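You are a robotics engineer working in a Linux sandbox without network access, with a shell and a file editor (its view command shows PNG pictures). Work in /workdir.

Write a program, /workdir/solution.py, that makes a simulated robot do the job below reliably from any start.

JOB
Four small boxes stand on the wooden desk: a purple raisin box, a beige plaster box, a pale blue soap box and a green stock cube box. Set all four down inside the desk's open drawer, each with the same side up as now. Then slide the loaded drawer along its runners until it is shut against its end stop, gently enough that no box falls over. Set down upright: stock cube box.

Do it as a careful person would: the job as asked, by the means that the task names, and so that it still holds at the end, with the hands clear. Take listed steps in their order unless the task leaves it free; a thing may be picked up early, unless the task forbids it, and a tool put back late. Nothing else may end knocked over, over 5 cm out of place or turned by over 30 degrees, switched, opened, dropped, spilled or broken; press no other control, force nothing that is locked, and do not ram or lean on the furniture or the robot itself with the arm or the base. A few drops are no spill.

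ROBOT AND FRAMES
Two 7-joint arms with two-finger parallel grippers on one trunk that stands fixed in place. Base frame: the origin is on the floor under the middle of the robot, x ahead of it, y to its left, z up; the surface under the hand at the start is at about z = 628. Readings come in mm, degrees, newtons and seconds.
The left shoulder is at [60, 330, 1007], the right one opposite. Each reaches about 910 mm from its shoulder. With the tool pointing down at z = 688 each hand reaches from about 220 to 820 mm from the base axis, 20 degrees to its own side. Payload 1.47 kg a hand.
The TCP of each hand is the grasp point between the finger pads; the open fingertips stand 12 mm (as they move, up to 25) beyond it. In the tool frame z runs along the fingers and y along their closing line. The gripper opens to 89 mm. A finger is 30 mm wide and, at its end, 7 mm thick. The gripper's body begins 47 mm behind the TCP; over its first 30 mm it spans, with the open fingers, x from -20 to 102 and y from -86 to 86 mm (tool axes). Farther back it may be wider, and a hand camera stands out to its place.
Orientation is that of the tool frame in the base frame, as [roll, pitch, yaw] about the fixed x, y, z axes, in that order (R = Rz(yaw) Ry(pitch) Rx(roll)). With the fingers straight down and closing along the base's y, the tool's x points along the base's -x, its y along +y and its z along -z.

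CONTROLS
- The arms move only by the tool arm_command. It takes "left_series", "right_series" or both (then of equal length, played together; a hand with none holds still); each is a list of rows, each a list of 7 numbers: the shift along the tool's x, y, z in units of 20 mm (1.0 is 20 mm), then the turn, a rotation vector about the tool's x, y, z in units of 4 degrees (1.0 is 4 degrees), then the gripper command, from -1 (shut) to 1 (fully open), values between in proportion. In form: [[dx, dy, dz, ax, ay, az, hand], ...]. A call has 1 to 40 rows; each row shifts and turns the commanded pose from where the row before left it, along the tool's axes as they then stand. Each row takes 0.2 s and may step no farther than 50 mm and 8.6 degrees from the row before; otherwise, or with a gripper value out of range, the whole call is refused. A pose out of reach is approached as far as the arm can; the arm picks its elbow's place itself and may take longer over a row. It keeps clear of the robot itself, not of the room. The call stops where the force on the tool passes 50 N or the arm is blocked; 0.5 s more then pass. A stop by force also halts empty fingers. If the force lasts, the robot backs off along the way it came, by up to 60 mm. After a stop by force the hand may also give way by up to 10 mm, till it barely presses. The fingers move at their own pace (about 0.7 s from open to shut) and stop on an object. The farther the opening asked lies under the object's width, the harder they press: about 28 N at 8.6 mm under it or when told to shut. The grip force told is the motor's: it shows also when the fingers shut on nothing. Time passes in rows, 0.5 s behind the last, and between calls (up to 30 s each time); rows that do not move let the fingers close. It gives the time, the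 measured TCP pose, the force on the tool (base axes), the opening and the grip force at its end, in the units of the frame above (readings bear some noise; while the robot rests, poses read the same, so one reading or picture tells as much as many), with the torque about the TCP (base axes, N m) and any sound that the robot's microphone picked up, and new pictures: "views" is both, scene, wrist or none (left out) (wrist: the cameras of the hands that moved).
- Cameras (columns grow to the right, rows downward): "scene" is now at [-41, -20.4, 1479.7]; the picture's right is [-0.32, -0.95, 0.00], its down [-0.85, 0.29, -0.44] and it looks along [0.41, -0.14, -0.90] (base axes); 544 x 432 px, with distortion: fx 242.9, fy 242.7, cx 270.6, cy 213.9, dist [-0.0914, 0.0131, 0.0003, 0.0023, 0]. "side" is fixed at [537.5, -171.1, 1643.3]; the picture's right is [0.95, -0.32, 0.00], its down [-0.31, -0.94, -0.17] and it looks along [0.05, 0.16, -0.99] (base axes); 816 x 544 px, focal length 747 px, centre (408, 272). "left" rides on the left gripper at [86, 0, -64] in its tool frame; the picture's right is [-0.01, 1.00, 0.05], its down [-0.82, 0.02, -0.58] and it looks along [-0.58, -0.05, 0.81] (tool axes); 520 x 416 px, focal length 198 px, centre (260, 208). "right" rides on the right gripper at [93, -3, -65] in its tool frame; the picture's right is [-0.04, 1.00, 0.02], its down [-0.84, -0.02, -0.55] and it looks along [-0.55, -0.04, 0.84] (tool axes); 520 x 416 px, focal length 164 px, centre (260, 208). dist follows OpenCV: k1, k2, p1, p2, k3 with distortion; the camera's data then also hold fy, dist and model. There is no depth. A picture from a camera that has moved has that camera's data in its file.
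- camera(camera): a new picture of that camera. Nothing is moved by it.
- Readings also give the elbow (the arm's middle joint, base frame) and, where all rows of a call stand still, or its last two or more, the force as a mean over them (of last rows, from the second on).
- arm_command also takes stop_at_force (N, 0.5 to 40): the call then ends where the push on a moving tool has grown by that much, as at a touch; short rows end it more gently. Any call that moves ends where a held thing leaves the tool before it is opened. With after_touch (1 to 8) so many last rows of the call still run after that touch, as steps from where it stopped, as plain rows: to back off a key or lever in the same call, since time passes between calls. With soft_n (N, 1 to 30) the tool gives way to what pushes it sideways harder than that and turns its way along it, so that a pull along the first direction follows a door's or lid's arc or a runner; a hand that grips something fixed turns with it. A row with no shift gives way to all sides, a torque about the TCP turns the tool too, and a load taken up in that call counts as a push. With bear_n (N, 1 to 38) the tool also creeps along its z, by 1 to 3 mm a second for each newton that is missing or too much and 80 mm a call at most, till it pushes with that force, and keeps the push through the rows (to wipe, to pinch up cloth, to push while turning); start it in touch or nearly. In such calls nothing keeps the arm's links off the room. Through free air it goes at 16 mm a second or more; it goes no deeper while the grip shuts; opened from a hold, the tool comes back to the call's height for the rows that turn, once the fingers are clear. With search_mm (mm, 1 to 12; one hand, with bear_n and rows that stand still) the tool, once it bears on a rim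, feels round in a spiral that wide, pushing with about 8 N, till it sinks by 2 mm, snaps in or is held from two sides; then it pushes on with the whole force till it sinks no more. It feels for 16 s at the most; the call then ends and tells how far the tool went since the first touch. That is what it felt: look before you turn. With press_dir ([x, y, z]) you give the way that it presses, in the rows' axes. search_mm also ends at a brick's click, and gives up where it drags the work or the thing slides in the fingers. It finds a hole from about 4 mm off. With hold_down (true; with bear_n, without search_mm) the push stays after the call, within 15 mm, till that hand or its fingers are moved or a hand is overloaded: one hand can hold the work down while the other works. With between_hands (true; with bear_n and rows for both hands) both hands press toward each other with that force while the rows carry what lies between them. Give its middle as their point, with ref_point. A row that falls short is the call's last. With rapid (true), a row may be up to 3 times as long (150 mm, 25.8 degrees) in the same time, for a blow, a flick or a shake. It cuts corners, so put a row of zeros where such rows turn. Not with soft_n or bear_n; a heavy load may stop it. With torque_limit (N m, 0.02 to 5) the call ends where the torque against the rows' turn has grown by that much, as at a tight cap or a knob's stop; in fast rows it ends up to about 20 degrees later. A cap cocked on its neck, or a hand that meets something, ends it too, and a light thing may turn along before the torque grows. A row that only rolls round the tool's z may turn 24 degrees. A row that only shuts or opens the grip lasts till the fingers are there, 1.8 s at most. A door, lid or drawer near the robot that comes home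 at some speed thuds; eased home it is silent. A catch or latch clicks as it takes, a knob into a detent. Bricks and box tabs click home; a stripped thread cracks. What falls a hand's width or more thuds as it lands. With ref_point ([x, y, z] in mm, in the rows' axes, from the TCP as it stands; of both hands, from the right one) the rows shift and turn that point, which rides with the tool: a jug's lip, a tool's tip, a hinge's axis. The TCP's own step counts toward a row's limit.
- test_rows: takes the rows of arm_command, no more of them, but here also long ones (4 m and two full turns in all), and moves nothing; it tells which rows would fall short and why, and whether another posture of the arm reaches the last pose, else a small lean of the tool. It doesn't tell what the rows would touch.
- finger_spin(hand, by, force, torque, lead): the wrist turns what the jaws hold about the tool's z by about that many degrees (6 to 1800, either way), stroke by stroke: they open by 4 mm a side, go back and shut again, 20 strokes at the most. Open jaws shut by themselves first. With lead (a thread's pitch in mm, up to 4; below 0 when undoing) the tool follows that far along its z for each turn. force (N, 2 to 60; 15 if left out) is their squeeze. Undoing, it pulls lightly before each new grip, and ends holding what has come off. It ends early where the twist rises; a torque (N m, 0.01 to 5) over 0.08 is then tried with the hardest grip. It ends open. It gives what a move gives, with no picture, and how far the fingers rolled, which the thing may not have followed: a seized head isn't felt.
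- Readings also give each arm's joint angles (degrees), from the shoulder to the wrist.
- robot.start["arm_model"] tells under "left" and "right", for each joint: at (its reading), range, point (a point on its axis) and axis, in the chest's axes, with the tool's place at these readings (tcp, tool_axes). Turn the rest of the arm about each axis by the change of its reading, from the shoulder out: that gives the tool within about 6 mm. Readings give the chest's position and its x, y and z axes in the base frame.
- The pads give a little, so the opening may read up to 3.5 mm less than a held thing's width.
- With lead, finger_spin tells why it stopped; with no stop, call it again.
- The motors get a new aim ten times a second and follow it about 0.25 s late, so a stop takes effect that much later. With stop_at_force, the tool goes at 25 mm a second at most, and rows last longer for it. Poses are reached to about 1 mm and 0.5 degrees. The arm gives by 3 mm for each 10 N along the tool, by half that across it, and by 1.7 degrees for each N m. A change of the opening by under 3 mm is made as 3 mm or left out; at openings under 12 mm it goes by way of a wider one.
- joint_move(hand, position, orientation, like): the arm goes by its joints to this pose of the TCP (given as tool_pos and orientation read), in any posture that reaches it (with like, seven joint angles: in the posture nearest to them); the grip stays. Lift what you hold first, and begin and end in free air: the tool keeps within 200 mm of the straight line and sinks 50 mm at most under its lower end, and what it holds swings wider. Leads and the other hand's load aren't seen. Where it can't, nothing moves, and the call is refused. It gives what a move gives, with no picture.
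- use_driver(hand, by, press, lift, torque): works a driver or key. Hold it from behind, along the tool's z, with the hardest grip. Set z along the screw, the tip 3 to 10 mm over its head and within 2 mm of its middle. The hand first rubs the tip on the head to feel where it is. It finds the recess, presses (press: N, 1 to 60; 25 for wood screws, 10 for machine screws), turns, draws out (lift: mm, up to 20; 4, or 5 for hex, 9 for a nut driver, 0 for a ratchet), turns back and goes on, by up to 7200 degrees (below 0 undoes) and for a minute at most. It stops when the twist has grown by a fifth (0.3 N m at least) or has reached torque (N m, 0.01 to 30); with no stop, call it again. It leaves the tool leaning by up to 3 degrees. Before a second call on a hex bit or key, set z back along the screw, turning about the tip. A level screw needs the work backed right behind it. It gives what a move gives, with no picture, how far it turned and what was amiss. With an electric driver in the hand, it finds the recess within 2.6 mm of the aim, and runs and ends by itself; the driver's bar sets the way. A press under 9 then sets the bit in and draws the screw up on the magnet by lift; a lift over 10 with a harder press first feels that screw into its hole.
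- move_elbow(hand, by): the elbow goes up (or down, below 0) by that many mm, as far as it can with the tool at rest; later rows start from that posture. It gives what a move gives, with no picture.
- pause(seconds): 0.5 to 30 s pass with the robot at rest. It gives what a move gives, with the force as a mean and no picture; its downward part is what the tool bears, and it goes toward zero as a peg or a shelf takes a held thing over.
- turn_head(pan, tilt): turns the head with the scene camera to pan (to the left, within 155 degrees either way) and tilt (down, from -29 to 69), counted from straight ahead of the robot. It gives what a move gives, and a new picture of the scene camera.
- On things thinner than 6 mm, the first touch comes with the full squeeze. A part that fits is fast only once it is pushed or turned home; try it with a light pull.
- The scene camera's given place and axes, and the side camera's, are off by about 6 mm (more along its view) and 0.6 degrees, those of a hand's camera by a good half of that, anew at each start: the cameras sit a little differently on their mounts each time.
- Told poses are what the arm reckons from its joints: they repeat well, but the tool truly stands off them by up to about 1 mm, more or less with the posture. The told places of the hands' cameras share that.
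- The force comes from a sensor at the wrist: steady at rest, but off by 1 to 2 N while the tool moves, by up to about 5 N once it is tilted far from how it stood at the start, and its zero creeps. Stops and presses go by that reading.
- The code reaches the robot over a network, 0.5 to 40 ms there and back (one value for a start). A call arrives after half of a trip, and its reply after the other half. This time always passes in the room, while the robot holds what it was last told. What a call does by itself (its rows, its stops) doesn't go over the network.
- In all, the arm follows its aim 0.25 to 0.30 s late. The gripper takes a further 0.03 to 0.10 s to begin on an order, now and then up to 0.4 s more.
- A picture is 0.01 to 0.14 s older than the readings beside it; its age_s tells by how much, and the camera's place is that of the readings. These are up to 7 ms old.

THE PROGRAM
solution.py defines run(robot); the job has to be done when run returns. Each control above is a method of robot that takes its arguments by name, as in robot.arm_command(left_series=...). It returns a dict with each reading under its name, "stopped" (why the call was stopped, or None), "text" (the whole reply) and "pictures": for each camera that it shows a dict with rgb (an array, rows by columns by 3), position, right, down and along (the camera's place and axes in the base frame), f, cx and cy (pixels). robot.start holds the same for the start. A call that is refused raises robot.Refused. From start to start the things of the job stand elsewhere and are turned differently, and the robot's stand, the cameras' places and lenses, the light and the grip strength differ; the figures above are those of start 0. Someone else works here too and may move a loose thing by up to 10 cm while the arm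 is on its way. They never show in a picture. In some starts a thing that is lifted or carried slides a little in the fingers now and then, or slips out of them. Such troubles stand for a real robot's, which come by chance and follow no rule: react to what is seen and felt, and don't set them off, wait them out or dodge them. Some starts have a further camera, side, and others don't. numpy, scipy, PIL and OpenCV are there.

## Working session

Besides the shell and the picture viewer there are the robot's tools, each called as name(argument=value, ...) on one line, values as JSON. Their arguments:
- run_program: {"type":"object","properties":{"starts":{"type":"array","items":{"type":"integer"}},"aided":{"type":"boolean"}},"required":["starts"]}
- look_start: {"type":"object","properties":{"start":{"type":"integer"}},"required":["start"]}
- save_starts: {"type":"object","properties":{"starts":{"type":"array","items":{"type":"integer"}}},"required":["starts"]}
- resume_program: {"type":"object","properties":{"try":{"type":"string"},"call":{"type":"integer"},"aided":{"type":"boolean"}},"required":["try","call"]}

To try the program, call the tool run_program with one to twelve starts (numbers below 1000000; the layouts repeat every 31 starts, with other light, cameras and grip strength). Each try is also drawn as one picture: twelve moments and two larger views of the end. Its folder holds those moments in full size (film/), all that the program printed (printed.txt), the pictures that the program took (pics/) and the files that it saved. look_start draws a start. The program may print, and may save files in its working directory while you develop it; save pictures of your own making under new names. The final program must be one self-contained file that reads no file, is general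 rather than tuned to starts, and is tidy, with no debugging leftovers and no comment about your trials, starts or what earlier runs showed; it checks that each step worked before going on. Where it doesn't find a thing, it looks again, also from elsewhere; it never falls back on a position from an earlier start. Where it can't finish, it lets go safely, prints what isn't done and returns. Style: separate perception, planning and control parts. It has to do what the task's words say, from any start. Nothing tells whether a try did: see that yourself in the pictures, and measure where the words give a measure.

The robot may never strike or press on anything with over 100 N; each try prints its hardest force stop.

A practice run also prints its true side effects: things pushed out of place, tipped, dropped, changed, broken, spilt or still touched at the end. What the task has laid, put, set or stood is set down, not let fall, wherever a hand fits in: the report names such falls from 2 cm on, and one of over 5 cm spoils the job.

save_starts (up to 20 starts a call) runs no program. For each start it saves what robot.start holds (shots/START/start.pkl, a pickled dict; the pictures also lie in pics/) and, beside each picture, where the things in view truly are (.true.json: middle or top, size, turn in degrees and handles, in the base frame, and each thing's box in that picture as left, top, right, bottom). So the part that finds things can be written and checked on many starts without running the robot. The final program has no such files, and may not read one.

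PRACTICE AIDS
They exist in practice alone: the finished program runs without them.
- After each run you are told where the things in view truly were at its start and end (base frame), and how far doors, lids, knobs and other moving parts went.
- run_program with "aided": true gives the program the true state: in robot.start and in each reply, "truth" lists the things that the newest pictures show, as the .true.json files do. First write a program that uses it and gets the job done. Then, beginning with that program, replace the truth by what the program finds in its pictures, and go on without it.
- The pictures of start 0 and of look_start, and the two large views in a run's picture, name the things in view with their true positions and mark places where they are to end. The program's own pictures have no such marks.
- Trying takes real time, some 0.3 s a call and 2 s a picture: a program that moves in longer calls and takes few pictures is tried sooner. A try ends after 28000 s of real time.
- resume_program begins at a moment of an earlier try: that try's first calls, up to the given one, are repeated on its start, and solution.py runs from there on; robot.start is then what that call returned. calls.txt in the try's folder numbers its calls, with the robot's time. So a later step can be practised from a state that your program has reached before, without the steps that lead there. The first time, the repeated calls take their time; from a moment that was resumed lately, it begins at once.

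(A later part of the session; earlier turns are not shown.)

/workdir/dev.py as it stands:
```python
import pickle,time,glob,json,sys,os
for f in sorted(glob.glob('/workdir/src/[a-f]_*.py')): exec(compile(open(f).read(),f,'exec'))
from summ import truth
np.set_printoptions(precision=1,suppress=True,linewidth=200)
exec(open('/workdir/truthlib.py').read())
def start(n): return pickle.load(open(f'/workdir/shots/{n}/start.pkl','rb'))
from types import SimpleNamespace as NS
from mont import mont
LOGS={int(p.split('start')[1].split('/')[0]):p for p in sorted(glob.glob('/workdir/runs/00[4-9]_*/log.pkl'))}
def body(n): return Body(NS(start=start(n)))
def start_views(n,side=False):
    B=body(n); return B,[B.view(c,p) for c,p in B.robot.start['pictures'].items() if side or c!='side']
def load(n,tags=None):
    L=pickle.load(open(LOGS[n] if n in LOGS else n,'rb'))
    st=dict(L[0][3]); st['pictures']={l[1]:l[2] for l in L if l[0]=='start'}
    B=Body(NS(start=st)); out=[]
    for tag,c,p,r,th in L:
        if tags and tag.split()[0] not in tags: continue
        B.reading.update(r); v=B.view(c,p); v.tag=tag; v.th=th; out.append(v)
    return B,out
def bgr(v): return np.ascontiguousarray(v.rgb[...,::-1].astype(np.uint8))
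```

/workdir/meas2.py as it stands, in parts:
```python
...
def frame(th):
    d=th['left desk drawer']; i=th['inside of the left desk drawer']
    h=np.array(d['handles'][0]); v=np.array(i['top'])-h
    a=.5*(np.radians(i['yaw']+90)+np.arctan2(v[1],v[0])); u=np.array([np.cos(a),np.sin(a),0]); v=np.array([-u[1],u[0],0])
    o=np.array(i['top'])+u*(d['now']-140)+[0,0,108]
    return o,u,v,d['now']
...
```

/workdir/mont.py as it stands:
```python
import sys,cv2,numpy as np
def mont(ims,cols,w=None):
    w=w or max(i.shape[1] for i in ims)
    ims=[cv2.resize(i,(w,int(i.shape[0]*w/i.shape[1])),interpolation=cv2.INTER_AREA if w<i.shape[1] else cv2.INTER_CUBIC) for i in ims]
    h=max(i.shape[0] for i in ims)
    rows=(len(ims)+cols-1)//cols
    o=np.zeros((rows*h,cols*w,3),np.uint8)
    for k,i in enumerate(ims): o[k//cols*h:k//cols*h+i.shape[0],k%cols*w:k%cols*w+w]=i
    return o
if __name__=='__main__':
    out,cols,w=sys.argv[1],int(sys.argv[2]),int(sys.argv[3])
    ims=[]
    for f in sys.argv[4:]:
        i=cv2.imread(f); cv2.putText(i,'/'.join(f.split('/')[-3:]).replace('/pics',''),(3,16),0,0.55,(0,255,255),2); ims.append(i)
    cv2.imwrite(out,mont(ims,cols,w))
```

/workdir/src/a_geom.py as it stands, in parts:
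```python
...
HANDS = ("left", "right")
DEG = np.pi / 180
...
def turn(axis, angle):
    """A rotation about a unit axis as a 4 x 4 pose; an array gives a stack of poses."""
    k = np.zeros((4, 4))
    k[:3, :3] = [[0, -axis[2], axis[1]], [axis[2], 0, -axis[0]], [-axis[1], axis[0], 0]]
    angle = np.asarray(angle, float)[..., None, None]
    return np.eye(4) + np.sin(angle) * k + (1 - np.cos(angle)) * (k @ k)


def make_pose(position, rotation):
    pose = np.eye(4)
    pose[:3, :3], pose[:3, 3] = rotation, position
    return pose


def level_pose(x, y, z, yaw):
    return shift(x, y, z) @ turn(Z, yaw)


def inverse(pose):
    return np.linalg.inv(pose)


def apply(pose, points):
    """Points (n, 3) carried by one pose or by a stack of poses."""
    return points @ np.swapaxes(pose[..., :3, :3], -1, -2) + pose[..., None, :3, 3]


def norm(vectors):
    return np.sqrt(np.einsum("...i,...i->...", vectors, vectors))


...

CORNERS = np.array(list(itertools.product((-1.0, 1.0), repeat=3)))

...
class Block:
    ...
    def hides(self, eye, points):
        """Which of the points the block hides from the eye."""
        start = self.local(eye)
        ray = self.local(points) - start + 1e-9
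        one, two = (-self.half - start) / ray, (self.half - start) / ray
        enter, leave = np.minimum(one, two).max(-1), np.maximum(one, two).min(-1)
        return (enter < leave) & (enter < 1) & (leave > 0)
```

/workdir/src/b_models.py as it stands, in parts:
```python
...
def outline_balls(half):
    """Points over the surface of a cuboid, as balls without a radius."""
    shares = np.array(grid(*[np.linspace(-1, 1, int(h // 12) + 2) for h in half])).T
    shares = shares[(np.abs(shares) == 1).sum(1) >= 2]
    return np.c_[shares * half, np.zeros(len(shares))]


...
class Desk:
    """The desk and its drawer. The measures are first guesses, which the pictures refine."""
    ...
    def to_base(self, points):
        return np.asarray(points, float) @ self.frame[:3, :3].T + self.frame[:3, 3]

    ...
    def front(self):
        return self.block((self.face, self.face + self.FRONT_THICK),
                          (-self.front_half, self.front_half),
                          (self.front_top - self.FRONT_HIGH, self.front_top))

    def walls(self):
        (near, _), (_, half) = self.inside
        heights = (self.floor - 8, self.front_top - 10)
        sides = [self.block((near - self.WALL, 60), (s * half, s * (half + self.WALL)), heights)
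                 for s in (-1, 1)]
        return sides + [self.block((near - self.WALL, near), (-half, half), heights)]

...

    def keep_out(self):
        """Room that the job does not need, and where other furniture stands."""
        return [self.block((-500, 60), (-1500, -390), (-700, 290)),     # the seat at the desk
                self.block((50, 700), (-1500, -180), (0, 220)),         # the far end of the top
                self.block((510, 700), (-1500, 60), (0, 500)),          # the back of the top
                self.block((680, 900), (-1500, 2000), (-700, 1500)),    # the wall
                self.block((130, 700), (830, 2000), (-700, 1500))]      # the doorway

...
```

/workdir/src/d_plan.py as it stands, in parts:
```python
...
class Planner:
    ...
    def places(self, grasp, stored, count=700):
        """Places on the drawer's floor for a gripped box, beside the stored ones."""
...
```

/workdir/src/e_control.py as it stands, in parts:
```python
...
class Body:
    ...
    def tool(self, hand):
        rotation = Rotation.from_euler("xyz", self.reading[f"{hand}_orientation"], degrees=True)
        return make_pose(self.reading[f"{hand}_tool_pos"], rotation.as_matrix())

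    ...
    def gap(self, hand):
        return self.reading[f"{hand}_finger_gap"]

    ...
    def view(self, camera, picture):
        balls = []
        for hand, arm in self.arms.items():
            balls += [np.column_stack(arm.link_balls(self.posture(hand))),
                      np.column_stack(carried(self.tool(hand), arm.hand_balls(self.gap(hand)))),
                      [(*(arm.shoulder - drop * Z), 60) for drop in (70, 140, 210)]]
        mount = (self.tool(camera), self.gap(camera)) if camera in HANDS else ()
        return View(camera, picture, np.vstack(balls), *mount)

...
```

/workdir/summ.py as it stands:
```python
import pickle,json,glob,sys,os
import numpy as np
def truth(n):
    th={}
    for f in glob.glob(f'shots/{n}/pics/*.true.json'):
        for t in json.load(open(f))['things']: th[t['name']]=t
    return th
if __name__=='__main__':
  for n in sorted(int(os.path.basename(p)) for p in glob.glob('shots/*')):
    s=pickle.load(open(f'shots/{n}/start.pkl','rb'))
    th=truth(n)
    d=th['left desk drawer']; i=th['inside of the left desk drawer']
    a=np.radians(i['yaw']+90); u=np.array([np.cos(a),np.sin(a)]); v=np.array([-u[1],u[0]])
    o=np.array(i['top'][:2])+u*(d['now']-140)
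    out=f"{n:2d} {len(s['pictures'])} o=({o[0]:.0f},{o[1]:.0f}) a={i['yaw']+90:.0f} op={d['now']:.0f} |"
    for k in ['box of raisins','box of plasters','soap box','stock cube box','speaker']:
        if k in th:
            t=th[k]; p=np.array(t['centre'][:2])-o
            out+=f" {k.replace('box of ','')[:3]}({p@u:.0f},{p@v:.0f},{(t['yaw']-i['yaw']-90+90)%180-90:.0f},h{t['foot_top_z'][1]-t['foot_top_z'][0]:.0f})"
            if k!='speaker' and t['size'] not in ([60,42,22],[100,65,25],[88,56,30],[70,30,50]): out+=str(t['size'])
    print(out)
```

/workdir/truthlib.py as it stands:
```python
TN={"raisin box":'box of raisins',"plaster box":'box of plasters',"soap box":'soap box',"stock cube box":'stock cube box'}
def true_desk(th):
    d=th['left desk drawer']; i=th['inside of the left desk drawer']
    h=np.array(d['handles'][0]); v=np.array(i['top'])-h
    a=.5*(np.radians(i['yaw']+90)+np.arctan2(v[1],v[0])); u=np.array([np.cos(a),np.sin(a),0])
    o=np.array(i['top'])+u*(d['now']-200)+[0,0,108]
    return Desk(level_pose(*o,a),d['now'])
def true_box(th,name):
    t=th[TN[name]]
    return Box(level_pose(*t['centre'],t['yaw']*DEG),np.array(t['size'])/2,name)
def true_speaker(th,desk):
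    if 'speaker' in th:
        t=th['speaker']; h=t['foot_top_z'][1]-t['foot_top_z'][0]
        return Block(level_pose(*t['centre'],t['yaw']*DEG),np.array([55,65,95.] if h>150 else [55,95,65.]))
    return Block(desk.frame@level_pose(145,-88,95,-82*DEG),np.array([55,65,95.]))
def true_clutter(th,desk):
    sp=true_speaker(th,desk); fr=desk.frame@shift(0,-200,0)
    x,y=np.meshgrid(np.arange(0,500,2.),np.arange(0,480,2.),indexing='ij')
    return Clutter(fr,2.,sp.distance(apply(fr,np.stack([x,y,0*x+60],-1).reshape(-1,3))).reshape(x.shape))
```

```bash
cd /workdir && cat > src/c_percept.py <<'E'


# ======================================================================================
# Perception
# ======================================================================================

# A tone is log(red / green), log(green / blue) and the log of the brightness against the
# desk's. A printed or shaded surface shows the tones of streaks: from, to and spread.
TOP_TONE, FLOOR_TONE = (0.48, 0.68, 0.0), (0.28, 0.43, 0.25)
PALETTE = {
    "wood": [((0.33, 0.32, 0.40), (0.62, 1.10, -0.50), (0.035, 0.14, 0.14)),
             ((0.24, 0.37, 0.45), (0.36, 0.56, -0.20), (0.025, 0.06, 0.17))],
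    "dark": [((0.02, 0.00, -0.50), (0.15, 0.13, -1.30), (0.05, 0.08, 0.22))],
    "raisin box": [((0.07, 0.12, 0.85), (0.20, -0.10, 0.25), (0.05, 0.09, 0.20)),
                   ((0.22, -0.15, 0.20), (0.48, -0.50, -0.30), (0.05, 0.11, 0.30))],
    "plaster box": [((0.06, 0.10, 0.85), (0.16, 0.19, 0.65), (0.04, 0.04, 0.22)),
                    ((0.10, 0.14, 0.75), (0.75, 0.33, -0.35), (0.07, 0.09, 0.18))],
    "soap box": [((-0.07, -0.04, 0.90), (0.01, 0.00, 0.80), (0.04, 0.035, 0.20)),
                 ((-0.05, 0.00, 0.70), (0.08, 0.08, 0.20), (0.06, 0.06, 0.25))],
    "stock cube box": [((0.00, 0.17, 0.75), (-0.12, 1.20, -0.10), (0.05, 0.09, 0.16)),
                       ((0.00, 0.30, 0.40), (0.10, 1.10, -0.70), (0.08, 0.17, 0.16))]}


def streak_likelihood(tones, start, end, spread):
    start, end, spread = np.float32([start, end, spread])
    way, offset = (end - start) / spread, (tones - start) / spread
    along = offset @ way
    share = np.clip(along / (way @ way), 0, 1)
    square = norm(offset) ** 2 - 2 * share * along + share ** 2 * (way @ way)
    return (1 + square / 6) ** -4.5 / (spread.prod() * (2.35 + norm(way)))


def sample(image, pixels):
    """The image's values at a table of pixel places."""
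    return cv2.remap(image, np.float32(pixels), None, cv2.INTER_LINEAR,
                     borderMode=cv2.BORDER_REPLICATE)


def camera_pose(picture):
    axes = np.c_[picture["right"], picture["down"], picture["along"]]
    return make_pose(picture["position"], Rotation.from_matrix(axes).as_matrix())


class View:
    """One picture, with its camera and with the robot's own parts masked out."""

    STRIDE = 4

    def __init__(self, camera, picture, robot_balls):
        self.camera = camera
        self.told = self.pose = camera_pose(picture)
        self.focal = np.array([picture["f"], picture.get("fy", picture["f"])])
        self.centre = np.array([picture["cx"], picture["cy"]]) - 0.5
        self.distortion = np.array(picture.get("dist", np.zeros(5)), float)
        self.rgb = cv2.GaussianBlur(np.asarray(picture["rgb"], np.float32), (0, 0), 0.6)
        self.size = np.array(self.rgb.shape[1::-1])
        red, green, blue = np.moveaxis(np.log(self.rgb + 8), -1, 0)
        self.tones = np.dstack([red - green, green - blue, (red + green + blue) / 3])
        self.rays = self._rays()
        self.unmasked = self._unmasked(robot_balls)
        self.likelihood = {}

    @property
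    def eye(self):
        return self.pose[:3, 3]

    def _rays(self):
        columns, rows = (np.arange(0, n, self.STRIDE) + self.STRIDE / 2 for n in self.size)
        flat = (np.stack(np.meshgrid(columns, rows), -1) - self.centre) / self.focal
        rays = cv2.undistortPoints(flat.reshape(-1, 1, 2), np.eye(3), self.distortion)[:, 0]
        rays = np.c_[rays, np.ones(len(rays))].reshape(len(rows), len(columns), 3)
        return rays / norm(rays)[..., None]

    def _unmasked(self, balls):
        centres, radii = apply(inverse(self.pose), balls[:, :3]), balls[:, 3] + 3
        edge = np.sqrt(np.maximum(norm(centres) ** 2 - radii ** 2, 0))
        return ~(self.rays @ centres[edge > 0].T > edge[edge > 0]).any(-1)

    def project(self, points, pose=None):
        """Pixel places of points; those behind or far beside the camera land off the picture."""
        pose = self.pose if pose is None else pose
        local = (points - pose[:3, 3]) @ pose[:3, :3]
        flat = local[..., :2] / np.maximum(local[..., 2:], 1e-3)
        if self.distortion.any():
            k1, k2, p1, p2, k3 = self.distortion
            x, y = np.moveaxis(np.clip(flat, -2, 2), -1, 0)
            r = x * x + y * y
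            bend = np.stack([2 * p1 * x * y + p2 * (r + 2 * x * x),
                             2 * p2 * x * y + p1 * (r + 2 * y * y)], -1)
            scale = 1 + r * (k1 + r * (k2 + r * k3))
            flat = np.where(r[..., None] < 4, flat * scale[..., None] + bend, flat)
        return np.clip(flat, -50, 50) * self.focal + self.centre

    def open_at(self, pixels):
        inside = ((pixels > 2) & (pixels < self.size - 3)).all(-1)
        cells = (np.clip(pixels, 0, self.size - 1) / self.STRIDE).astype(int)
        return inside & self.unmasked[cells[..., 1], cells[..., 0]]

    def shows(self, points, past=()):
        """Which points are in the picture, hidden neither by the robot nor by the given blocks."""
        shown = self.open_at(self.project(points))
        for block in past:
            shown &= ~block.hides(self.eye, points)
        return shown

    def brownness(self):
        """From 1 for tones that may be wood in any light to -1 for those that are not."""
        red, yellow, light = np.moveaxis(self.tones, -1, 0)
        margins = [(red - 0.12) / 0.08, (yellow - 0.17) / 0.08,
                   (red + yellow / 2 - 0.33) / 0.12, (light - 3.45) / 0.2]
        return np.clip(np.minimum.reduce(margins), -1, 1)

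    def sort_colours(self, desk):
        """Takes the colour cast and the exposure from the wood, and applies the palette."""
        top = desk.to_base(lattice((10, 420), (-30, desk.left_end - 10), 0, 12))
        floor = desk.to_base(lattice(*desk.inside, desk.floor + 1, 12))
        brown, casts = self.brownness(), []
        for points, tone, past in ((top, TOP_TONE, []), (floor, FLOOR_TONE, desk.screens())):
            pixels = self.project(points)
            wood = self.shows(points, past) & (sample(brown, pixels) > -0.5)
            casts.append(sample(self.tones, pixels)[wood] - tone)
        casts = np.vstack(casts + [np.tile((0, 0, 4.4), (5, 1))])
        tones = self.tones - np.float32(np.median(casts, 0) * (1, 0.5, 1))
        self.likelihood = {name: np.mean([streak_likelihood(tones, *s) for s in streaks], 0)
                           for name, streaks in PALETTE.items()}

    def evidence(self, name, against):
        """From 1 where a pixel has the named colours to -1 where it has the other ones."""
        own = self.likelihood[name] + 0.05
        rest = sum(weight * self.likelihood[key] for key, weight in against.items()) + 0.1
        return (own - rest) / (own + rest)


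def overlay(views, images, points):
    """What each view's image holds at a table of points; NaN where it does not show them."""
    return np.array([np.where(view.shows(points), sample(image, view.project(points)), np.nan)
                     for view, image in zip(views, images)])


def consensus(layers):
    """Agreement of overlaid evidence, in which a no weighs more than a yes."""
    known = ~np.isnan(layers)
    weights = known * np.where(layers < 0, 2.5, 1.0)
    return (weights * np.nan_to_num(layers)).sum(0) / np.maximum(weights.sum(0), 1)


# ---- Finding the desk ----

def find_desk(views, height):
    """The desk's rough place and how well it fits (up to 1), from its outline seen from above."""
    cell, images = 10.0, [view.brownness() for view in views]
    plane = lattice((-500, 1500), (-1300, 1300), height, cell)
    top, drawer = (np.float32(consensus(overlay(views, images, plane - drop * Z)))
                   for drop in (0, 45))
    offsets = lattice((-600, 600), (-600, 600), 0, cell)
    end, half = Desk.left_end, Desk.front_half
    patches = [(top, 2.0, (10, 400), (20, end - 10)), (top, 1.0, (10, 400), (end - 60, end - 5)),
               (top, 0.5, (5, 50), (-450, end - 5)), (top, -2.0, (-80, 400), (end + 5, end + 80)),
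               (drawer, 2.0, (-170, 0), (5 - half, half - 5)),
               (drawer, -1.0, (-400, -310), (-half, half)),
               (drawer, -1.0, (-260, -10), (half + 5, half + 70)),
               (drawer, -1.0, (-260, -10), (-half - 70, -half - 5))]
    best = -np.inf, None
    for yaw in np.arange(0, 360, 3) * DEG:
        x, y, _ = np.moveaxis(offsets @ turn(Z, yaw)[:3, :3], -1, 0)
        score = 0
        for layer in (top, drawer):
            masks = [(weight, (x > xs[0]) & (x < xs[1]) & (y > ys[0]) & (y < ys[1]))
                     for which, weight, xs, ys in patches if which is layer]
            kernel = sum(weight * mask / mask.sum() for weight, mask in masks)
            score = score + cv2.filter2D(layer, -1, kernel, borderType=cv2.BORDER_CONSTANT)
        score[plane @ turn(Z, yaw)[:3, 0] < 0] = -np.inf    # the robot stands before the desk
        spot = np.unravel_index(score.argmax(), score.shape)
        if score[spot] > best[0]:
            best = score[spot], level_pose(*plane[spot], yaw)
    desk = Desk(best[1], 0.0)
    desk.opening = find_opening(views, desk)
    return desk, best[0] / sum(abs(patch[1]) for patch in patches)


def find_opening(views, desk):
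    """How far the drawer stands out, roughly: to where its wood ends."""
    strip = lattice((-400, 0), (-desk.front_half + 20, desk.front_half - 20), desk.front_top, 4)
    wood = consensus(overlay(views, [view.brownness() for view in views], desk.to_base(strip)))
    behind = np.cumsum(wood.mean(1)[::-1] - 0.1)[::-1]
    return desk.RECESS - strip[behind.argmax(), 0, 0]
E
python3 - <<'E'
import re
s=open('/workdir/src/a_geom.py').read()
s=s.replace('''CORNERS = np''','''def lattice(xs, ys, z, step):
    """A table of points that covers a level rectangle."""
    x, y = np.meshgrid(*(np.arange(low, high + 1e-6, step) for low, high in (xs, ys)), indexing="ij")
    return np.dstack([x, y, np.full(x.shape, z)])


CORNERS = np''')
open('/workdir/src/a_geom.py','w').write(s)
s=open('/workdir/src/b_models.py').read()
s=s.replace('''    def keep_out(self):''','''    def screens(self):
        """What can hide the inside of the drawer."""
        return [self.top(), self.front(), *self.walls()]

    def keep_out(self):''')
s=s.replace("shares = shares[(np.abs(shares) == 1).sum(1) >= 2]","shares = shares[(np.abs(shares) == 1).any(1)]")
open('/workdir/src/b_models.py','w').write(s)
s=open('/workdir/src/e_control.py').read()
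s=s.replace('''        mount = (self.tool(camera), self.gap(camera)) if camera in HANDS else ()
        return View(camera, picture, np.vstack(balls), *mount)''','''        return View(camera, picture, np.vstack(balls))''')
open('/workdir/src/e_control.py','w').write(s)
E
cat >> dev.py <<'E'
def derr(d,t):
    m=inverse(t.frame)@d.frame; return np.r_[m[:3,3],np.degrees(np.arctan2(m[1,0],m[0,0])),d.opening-t.opening]
E
cat > t8.py <<'E'
from dev import *
for n in range(40):
    B,vs=start_views(n); t=true_desk(truth(n)); t0=time.time()
    d,s=find_desk(vs,740); o=f"{n} {derr(d,t).round()} {s:.2f} {time.time()-t0:.1f}s"
    if n in LOGS:
        B,vs=load(n,['sv']); d,s=find_desk(vs,740); o+=f"   sv {derr(d,t).round()} {s:.2f}"
    print(o)
E
python3 t8.py
```

```text
0 [-24.   1.   4.   2. -20.] 0.80 0.7s   sv [-24.   1.   4.  -1. -20.] 0.81
1 [-39.   0.   5.   2.  -5.] 0.74 0.7s
2 [-26.   5.   0.   1. -17.] 0.71 0.7s
3 [763. 934.  -7.  34. 193.] 0.64 0.7s   sv [-44.   3.  -7.   1. -15.] 0.51
4 [-23. -11.   2.   2.  19.] 0.69 0.7s
5 [-52.  -9.  -7.   6. -37.] 0.69 0.7s
6 [-28.   2.  -6.   1. -22.] 0.71 0.7s
7 [ -17.    9.    4.   -0. -183.] 0.55 0.7s
8 [-55.  -1.  -8.   8. -30.] 0.59 0.7s   sv [-19.   2.  -8.  -1. -10.] 0.65
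9 [447. 670.  -5.   9. -16.] 0.56 0.7s   sv [-21.  -4.  -5.   3. -20.] 0.70
10 [-80.  10.   1.  -1. -72.] 0.69 0.7s
11 [-39.   1.  -9.   4. -16.] 0.71 0.7s   sv [-39.   1.  -9.   1. -24.] 0.69
12 [-50.   1.   5.   2. -33.] 0.65 0.7s   sv [-30.  -0.   5.  -1. -33.] 0.69
13 [-33.  -1.   0.   2. -13.] 0.68 0.7s   sv [-33.  -1.   0.   2. -21.] 0.71
14 [-36.  16.   0.  -3. -31.] 0.76 0.7s   sv [-42.  -6.   0.   0. -39.] 0.68
15 [-35.   1.  -4.   1. -18.] 0.80 0.7s
16 [-48. -12.   8.  -1. -10.] 0.63 0.7s
17 [-43. -10.  -2.   3. -23.] 0.66 0.7s   sv [ 480. -159.   -2.   75.  -75.] 0.55
18 [-59.  -1.  -4.   2. -17.] 0.63 0.7s
19 [-33.  -3.   8.   1.   5.] 0.75 0.7s   sv [-43.  -4.   8.  -2. -47.] 0.72
20 [-18.  13.  -4.  -1.  -6.] 0.71 0.7s
21 [-49.   9.  -6.   4. -31.] 0.75 0.7s   sv [-20.  -3.  -6.   1. -47.] 0.82
22 [-70.  -4.  -8.   7. -58.] 0.71 0.7s
23 [-21.   8.  -4.   1.  -2.] 0.73 0.7s
24 [-29.   6.  -4.   0. -26.] 0.80 0.7s   sv [-29.  -4.  -4.   0. -26.] 0.77
25 [-53.   8.  -8.   8. -26.] 0.61 0.7s   sv [-53.   8.  -8.  -1. -42.] 0.65
26 [-28.  -4.   4.  -1. -24.] 0.64 0.7s
27 [-23.   1.   9.  -0. -20.] 0.71 0.7s
28 [ 523.  264.  -10.  -92. -254.] 0.62 0.7s
29 [-92.  -4.   6.   9. -64.] 0.64 0.8s
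30 [-24.  -3.  -9.  -0.   6.] 0.61 0.8s
31 [-54.  -7.   4.   5. -36.] 0.68 0.7s
32 [-32.  -6.   5.   2. -25.] 0.76 0.7s
33 [-26.   5.   0.  -2. -21.] 0.76 0.7s
34 [411. 705.  -7.  10. -31.] 0.55 0.7s
35 [-23. -11.   2.   2.  -9.] 0.74 0.7s
36 [-39.   6.  -7.   3. -21.] 0.68 0.7s
37 [-18.   1.  -6.   1.  -6.] 0.67 0.7s
38 [-11. -12.   4.   3.  29.] 0.70 0.7s
39 [-27.  -5.  -8.   5.  -6.] 0.72 0.7s
```

```bash
cd /workdir && cat > t9.py <<'E'
from dev import *
o=[]
for n in map(int,sys.argv[1:]):
    B,vs=start_views(n); t=true_desk(truth(n))
    for v in vs:
        im=bgr(v); b=v.brownness(); e=cv2.morphologyEx((b>0).astype(np.uint8),cv2.MORPH_GRADIENT,np.ones((2,2))); im[e>0]=(0,255,0); o.append(im)
    plane = lattice((-500, 1500), (-1300, 1300), 740, 10.)
    m=consensus(overlay(vs,[v.brownness() for v in vs],plane)); im=np.dstack([(m*127+128).astype(np.uint8)]*3)
    P=t.to_base([[700,283,0],[0,283,0],[0,217,0],[t.face,217,0],[t.face,-217,0],[0,-217,0],[0,-900,0]])
    cv2.polylines(im,[np.c_[(P[:,1]+1300)/10,(P[:,0]+500)/10].round().astype(np.int32)],False,(0,0,255)); o.append(im[::-1,::-1].copy())
cv2.imwrite('v/m.png',mont(o,4,420))
E
python3 t9.py 3 9 28 7
```

```text
(no output)
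```

View /workdir/v/m.png

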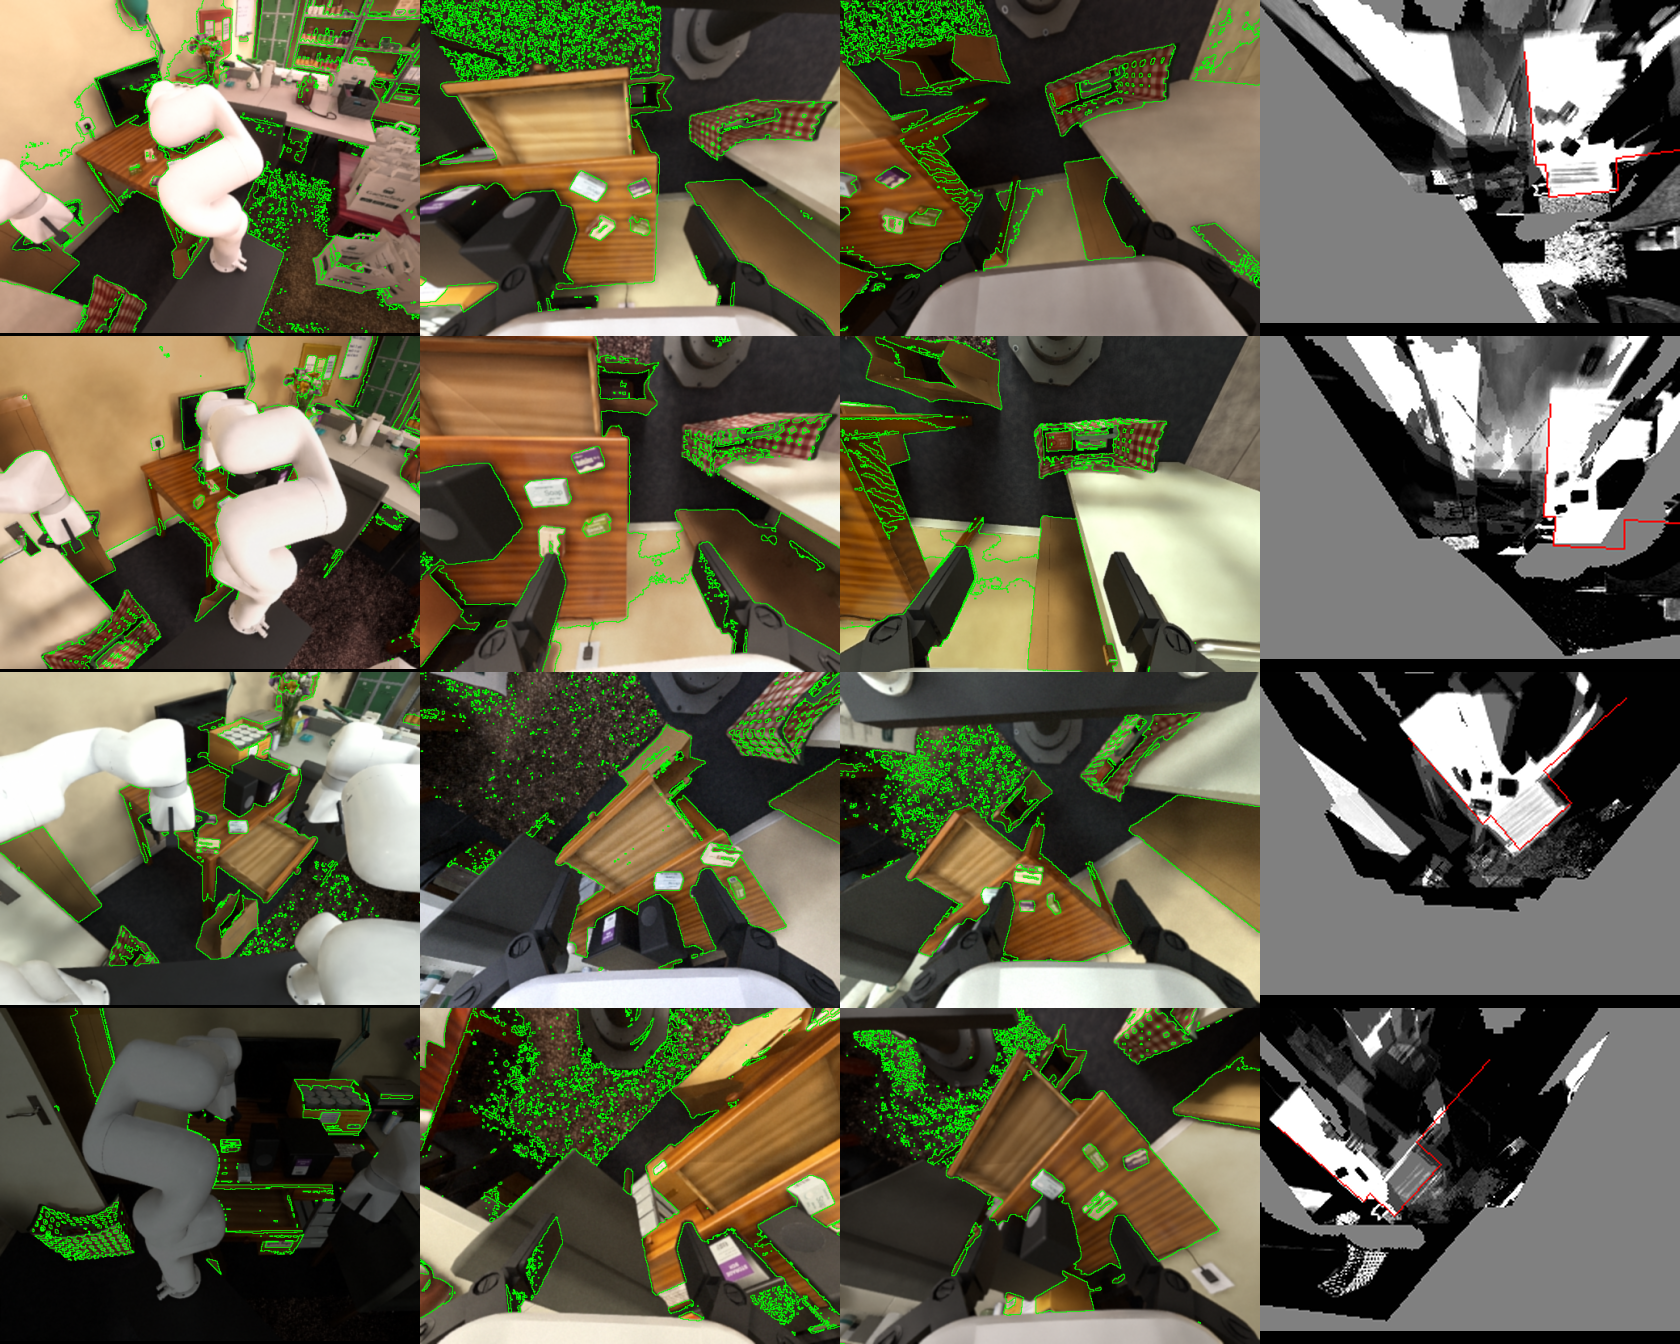

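```bash
cd /workdir && python3 - <<'E'
s=open('/workdir/src/c_percept.py').read()
s=s.replace('''        self.size = np.array(self.rgb''','''        self.rgb *= max(1.0, 190 / (np.percentile(self.rgb, 99) + 1))
        self.size = np.array(self.rgb''')
open('/workdir/src/c_percept.py','w').write(s)
E
cat > t10.py <<'E'
from dev import *
np.set_printoptions(precision=2)
R=[]
for n in range(40):
    B,vs=start_views(n); d=true_desk(truth(n))
    for v in vs:
        top = d.to_base(lattice((10, 420), (20, 270), 0, 12)); fl=d.to_base(lattice(*d.inside, -45, 12)); r=[]
        for P,past in((top,[]),(fl,[d.top(),d.front()])):
            ok=v.shows(P,past); r.append(np.median(sample(v.tones,v.project(P))[ok],0) if ok.sum()>100 else np.full(3,np.nan))
        T=cv2.blur(v.tones,(5,5))[::4,::4].reshape(-1,3); T=T[(T[:,2]>3.6)&(T[:,2]<5.45)]
        g=T[np.abs(T[:,1])<.14]; r.append(np.median(g,0))
        R.append(np.r_[n,['scene','left','right'].index(v.camera),np.concatenate(r)])
R=np.array(R)
for c,nm in ((2,'top'),(5,'floor')):
  for cam in ((0,),(1,2)):
    X_=R[~np.isnan(R[:,c])&np.isin(R[:,1],cam)]
    print(nm,cam,len(X_))
    for k in (0,1):
        print('  raw',np.percentile(X_[:,c+k],[0,5,25,50,75,95,100]),' minus grey',np.percentile(X_[:,c+k]-X_[:,8+k],[0,5,25,50,75,95,100]))
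    print('  L',np.percentile(X_[:,c+2],[0,5,25,50,75,95,100]))
print([ (n,round(norm(true_desk(truth(n)).frame[:2,3]))) for n in range(31)])
E
python3 t10.py
```

```text
top (0,) 40
  raw [0.34 0.35 0.45 0.5  0.52 0.63 0.66]  minus grey [0.36 0.38 0.42 0.43 0.48 0.53 0.54]
  raw [0.46 0.55 0.63 0.73 0.84 1.13 1.22]  minus grey [0.45 0.54 0.61 0.68 0.79 1.09 1.15]
  L [3.69 3.98 4.09 4.17 4.24 4.42 4.44]
top (1, 2) 75
  raw [0.3  0.36 0.41 0.45 0.53 0.59 0.67]  minus grey [0.28 0.31 0.36 0.41 0.45 0.52 0.61]
  raw [0.3  0.49 0.61 0.7  0.81 1.08 1.42]  minus grey [0.25 0.46 0.55 0.65 0.75 0.99 1.41]
  L [3.85 3.97 4.25 4.4  4.56 4.73 4.88]
floor (0,) 35
  raw [0.18 0.22 0.28 0.31 0.36 0.41 0.47]  minus grey [0.2  0.22 0.26 0.27 0.3  0.33 0.4 ]
  raw [0.36 0.4  0.46 0.5  0.58 0.68 0.77]  minus grey [0.34 0.38 0.43 0.48 0.56 0.66 0.7 ]
  L [3.59 4.07 4.31 4.42 4.5  4.68 4.82]
floor (1, 2) 73
  raw [0.16 0.21 0.25 0.3  0.35 0.4  0.48]  minus grey [0.13 0.19 0.21 0.25 0.28 0.34 0.37]
  raw [0.25 0.32 0.45 0.49 0.58 0.67 0.75]  minus grey [0.27 0.31 0.4  0.45 0.5  0.61 0.67]
  L [3.93 4.19 4.41 4.61 4.84 5.03 5.08]
[(0, 598), (1, 686), (2, 558), (3, 854), (4, 737), (5, 811), (6, 873), (7, 697), (8, 812), (9, 834), (10, 587), (11, 818), (12, 681), (13, 638), (14, 787), (15, 653), (16, 640), (17, 678), (18, 529), (19, 531), (20, 569), (21, 864), (22, 804), (23, 659), (24, 571), (25, 900), (26, 628), (27, 584), (28, 805), (29, 701), (30, 794)]
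```

```bash
cd /workdir && python3 - <<'E'
s=open('/workdir/src/c_percept.py').read()
a=s.index('    def brownness'); b=s.index('    def sort_colours')
s=s[:a]+'''    def brownness(self, least=0.13, most=1.0):
        """From 1 for browns with a redness in this range to -1 for all other tones."""
        smooth = cv2.blur(self.tones, (5, 5))
        grey = smooth[(np.abs(smooth[..., 1]) < 0.14) & (np.abs(smooth[..., 2] - 4.5) < 0.9)]
        cast = np.median(np.vstack([grey, np.zeros(3)]), 0) * (1, 1, 0)
        red, yellow, light = np.moveaxis(self.tones - np.float32(cast), -1, 0)
        margins = [(red - least) / 0.05, (most - red) / 0.08, (yellow - 0.2) / 0.07,
                   (light - 3.5) / 0.2]
        return np.clip(np.minimum.reduce(margins), -1, 1)

'''+s[b:]
a=s.index('def find_desk'); b=s.index('def find_opening')
s=s[:a]+'''def find_desk(views, height):
    """The desk's rough place and how well it fits (up to 1), from its outline seen from above."""
    cell = 10.0
    plane = lattice((-500, 1500), (-1300, 1300), height, cell)
    top, lining, drawer = (
        np.float32(consensus(overlay(views, [v.brownness(*red) for v in views], plane - drop * Z)))
        for drop, red in ((0, (0.25, 1)), (45, (0.13, 0.4)), (45, (0.13, 1))))
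    offsets = lattice((-600, 600), (-600, 600), 0, cell)
    end, half = Desk.left_end, Desk.front_half
    patches = [(top, 2.0, (10, 480), (20, end - 5)), (top, 1.0, (10, 480), (end - 60, end - 5)),
               (top, 1.0, (0, 40), (-450, end - 5)), (top, -2.0, (-80, 480), (end + 5, end + 80)),
               (lining, 2.0, (-150, -10), (25 - half, half - 25)),
               (drawer, 1.0, (-170, 0), (5 - half, half - 5)),
               (drawer, -0.7, (-400, -310), (-half, half)),
               (drawer, -0.7, (-260, -10), (half + 5, half + 70)),
               (drawer, -1.0, (-260, -10), (-half - 70, -half - 5))]
    best = -np.inf, None
    for yaw in np.arange(0, 360, 3) * DEG:
        x, y, _ = np.moveaxis(offsets @ turn(Z, yaw)[:3, :3], -1, 0)
        score = 0
        for layer in (top, lining, drawer):
            masks = [(weight, (x > xs[0]) & (x < xs[1]) & (y > ys[0]) & (y < ys[1]))
                     for which, weight, xs, ys in patches if which is layer]
            kernel = sum(weight * mask / mask.sum() for weight, mask in masks)
            score = score + cv2.filter2D(layer, -1, kernel, borderType=cv2.BORDER_CONSTANT)
        facing_away = plane @ turn(Z, yaw)[:3, 0] < 100
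        score[facing_away | (norm(plane[..., :2]) > 1100)] = -np.inf
        spot = np.unravel_index(score.argmax(), score.shape)
        if score[spot] > best[0]:
            best = score[spot], level_pose(*plane[spot], yaw)
        if DBG is not None: DBG.append((yaw,score.copy(),plane))
    desk = Desk(best[1], 0.0)
    desk.opening = find_opening(views, desk)
    return desk, best[0] / sum(abs(patch[1]) for patch in patches)

DBG=None
'''+s[b:]
open('/workdir/src/c_percept.py','w').write(s)
E
cat > t8.py <<'E'
from dev import *
import dev
def second(t):
    ty=np.arctan2(t.frame[1,0],t.frame[0,0]); b=0
    for yaw,s,p in dev.DBG:
        if np.cos(yaw-ty)>.93: s[norm(p-t.frame[:3,3])<130]=-9
        b=max(b,s.max())
    return b/11.4
for n in range(40):
    B,vs=start_views(n); t=true_desk(truth(n)); t0=time.time(); dev.DBG=[]
    d,s=find_desk(vs,740); o=f"{n} {derr(d,t).round()} {s:.2f}/{second(t):.2f}"
    if n in LOGS:
        dev.DBG=[]; B,v2=load(n,['sv']); d,s=find_desk(vs+v2,740); o+=f"   sv {derr(d,t).round()} {s:.2f}/{second(t):.2f}"
    print(o)
E
python3 t8.py
```

```text
0 [-24.   1.   4.  -1. -20.] 0.86/0.55   sv [-4. -0.  4. -1.  0.] 0.83/0.51
1 [-11.   3.   5.  -1.  -9.] 0.82/0.50
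2 [-6. -5.  0.  1.  3.] 0.76/0.39
3 [ 486.  196.   -7.  -86. -111.] 0.46/0.46   sv [504. 175.  -7. -89. -87.] 0.45/0.45
4 [-23. -11.   2.   2.  -9.] 0.78/0.44
5 [-17.  -0.  -7.  -0.  -9.] 0.75/0.48
6 [-7. 11. -6. -2. -2.] 0.78/0.46
7 [-17.   9.   4.  -0. -15.] 0.64/0.36
8 [-47.   5.  -8.   5. -26.] 0.49/0.41   sv [ 3.  6. -8. -1. 10.] 0.53/0.40
9 [ 8.  8. -5. -0. -0.] 0.61/0.44   sv [ 8.  8. -5. -0.  8.] 0.57/0.44
10 [-10.   9.   1.  -1.  -4.] 0.73/0.53
11 [-19.   3.  -9.   1.  -0.] 0.74/0.47   sv [-9.  3. -9.  1.  4.] 0.69/0.47
12 [-41.  -9.   5.   2. -25.] 0.73/0.42   sv [-20.  -1.   5.  -1. -21.] 0.67/0.36
13 [-33.  -1.   0.   2. -13.] 0.79/0.45   sv [-13.  -1.   0.   2.   7.] 0.74/0.40
14 [-15.  10.   0.  -3. -11.] 0.76/0.45   sv [-7.  3.  0. -3. -7.] 0.66/0.40
15 [-20.   1.  -4.   1.  -6.] 0.80/0.49
16 [-28. -12.   8.  -1.  10.] 0.71/0.44
17 [-14.   2.  -2.  -0.   9.] 0.78/0.56   sv [ 0.  2. -2. -0.  9.] 0.64/0.47
18 [-19.   2.  -4.  -1.  11.] 0.65/0.42
19 [-23.  -2.   8.   1. -11.] 0.74/0.52   sv [-13.  -1.   8.  -2. -15.] 0.70/0.46
20 [-8. 13. -4. -1.  2.] 0.77/0.42
21 [-21.  11.  -6.   1.  -7.] 0.79/0.48   sv [-6. -2. -6.  1. -3.] 0.77/0.44
22 [-11.  18.  -8.   1.  -2.] 0.74/0.53
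23 [ 7.  9. -4. -2. 22.] 0.82/0.46
24 [-19.   6.  -4.   0. -18.] 0.84/0.50   sv [-9.  6. -4.  0. -6.] 0.81/0.44
25 [-22.  14.  -8.   5.   2.] 0.65/0.44   sv [-13.   3.  -8.   2.  -2.] 0.56/0.43
26 [-18.  -4.   4.  -1. -12.] 0.77/0.51
27 [-23.   1.   9.  -0. -20.] 0.80/0.42
28 [-12.   1. -10.   1.   2.] 0.69/0.47
29 [-35.   7.   6.  -0. -24.] 0.62/0.45
30 [ 4. -3. -9. -0. 34.] 0.72/0.45
31 [-24.  -9.   4.  -1. -20.] 0.80/0.44
32 [-10. -11.   5.   2.  -5.] 0.83/0.50
33 [-16.   5.   0.  -2.  -9.] 0.78/0.44
34 [-14.   1.  -7.   1.  -7.] 0.69/0.42
35 [-15.  -5.   2.  -1.  -9.] 0.67/0.40
36 [-24.   6.  -7.  -0.  -9.] 0.71/0.48
37 [-8.  1. -6.  1.  2.] 0.76/0.52
38 [-4. -6.  4. -0. 17.] 0.75/0.42
39 [ 577.  166.   -8. -118.    2.] 0.52/0.52
```

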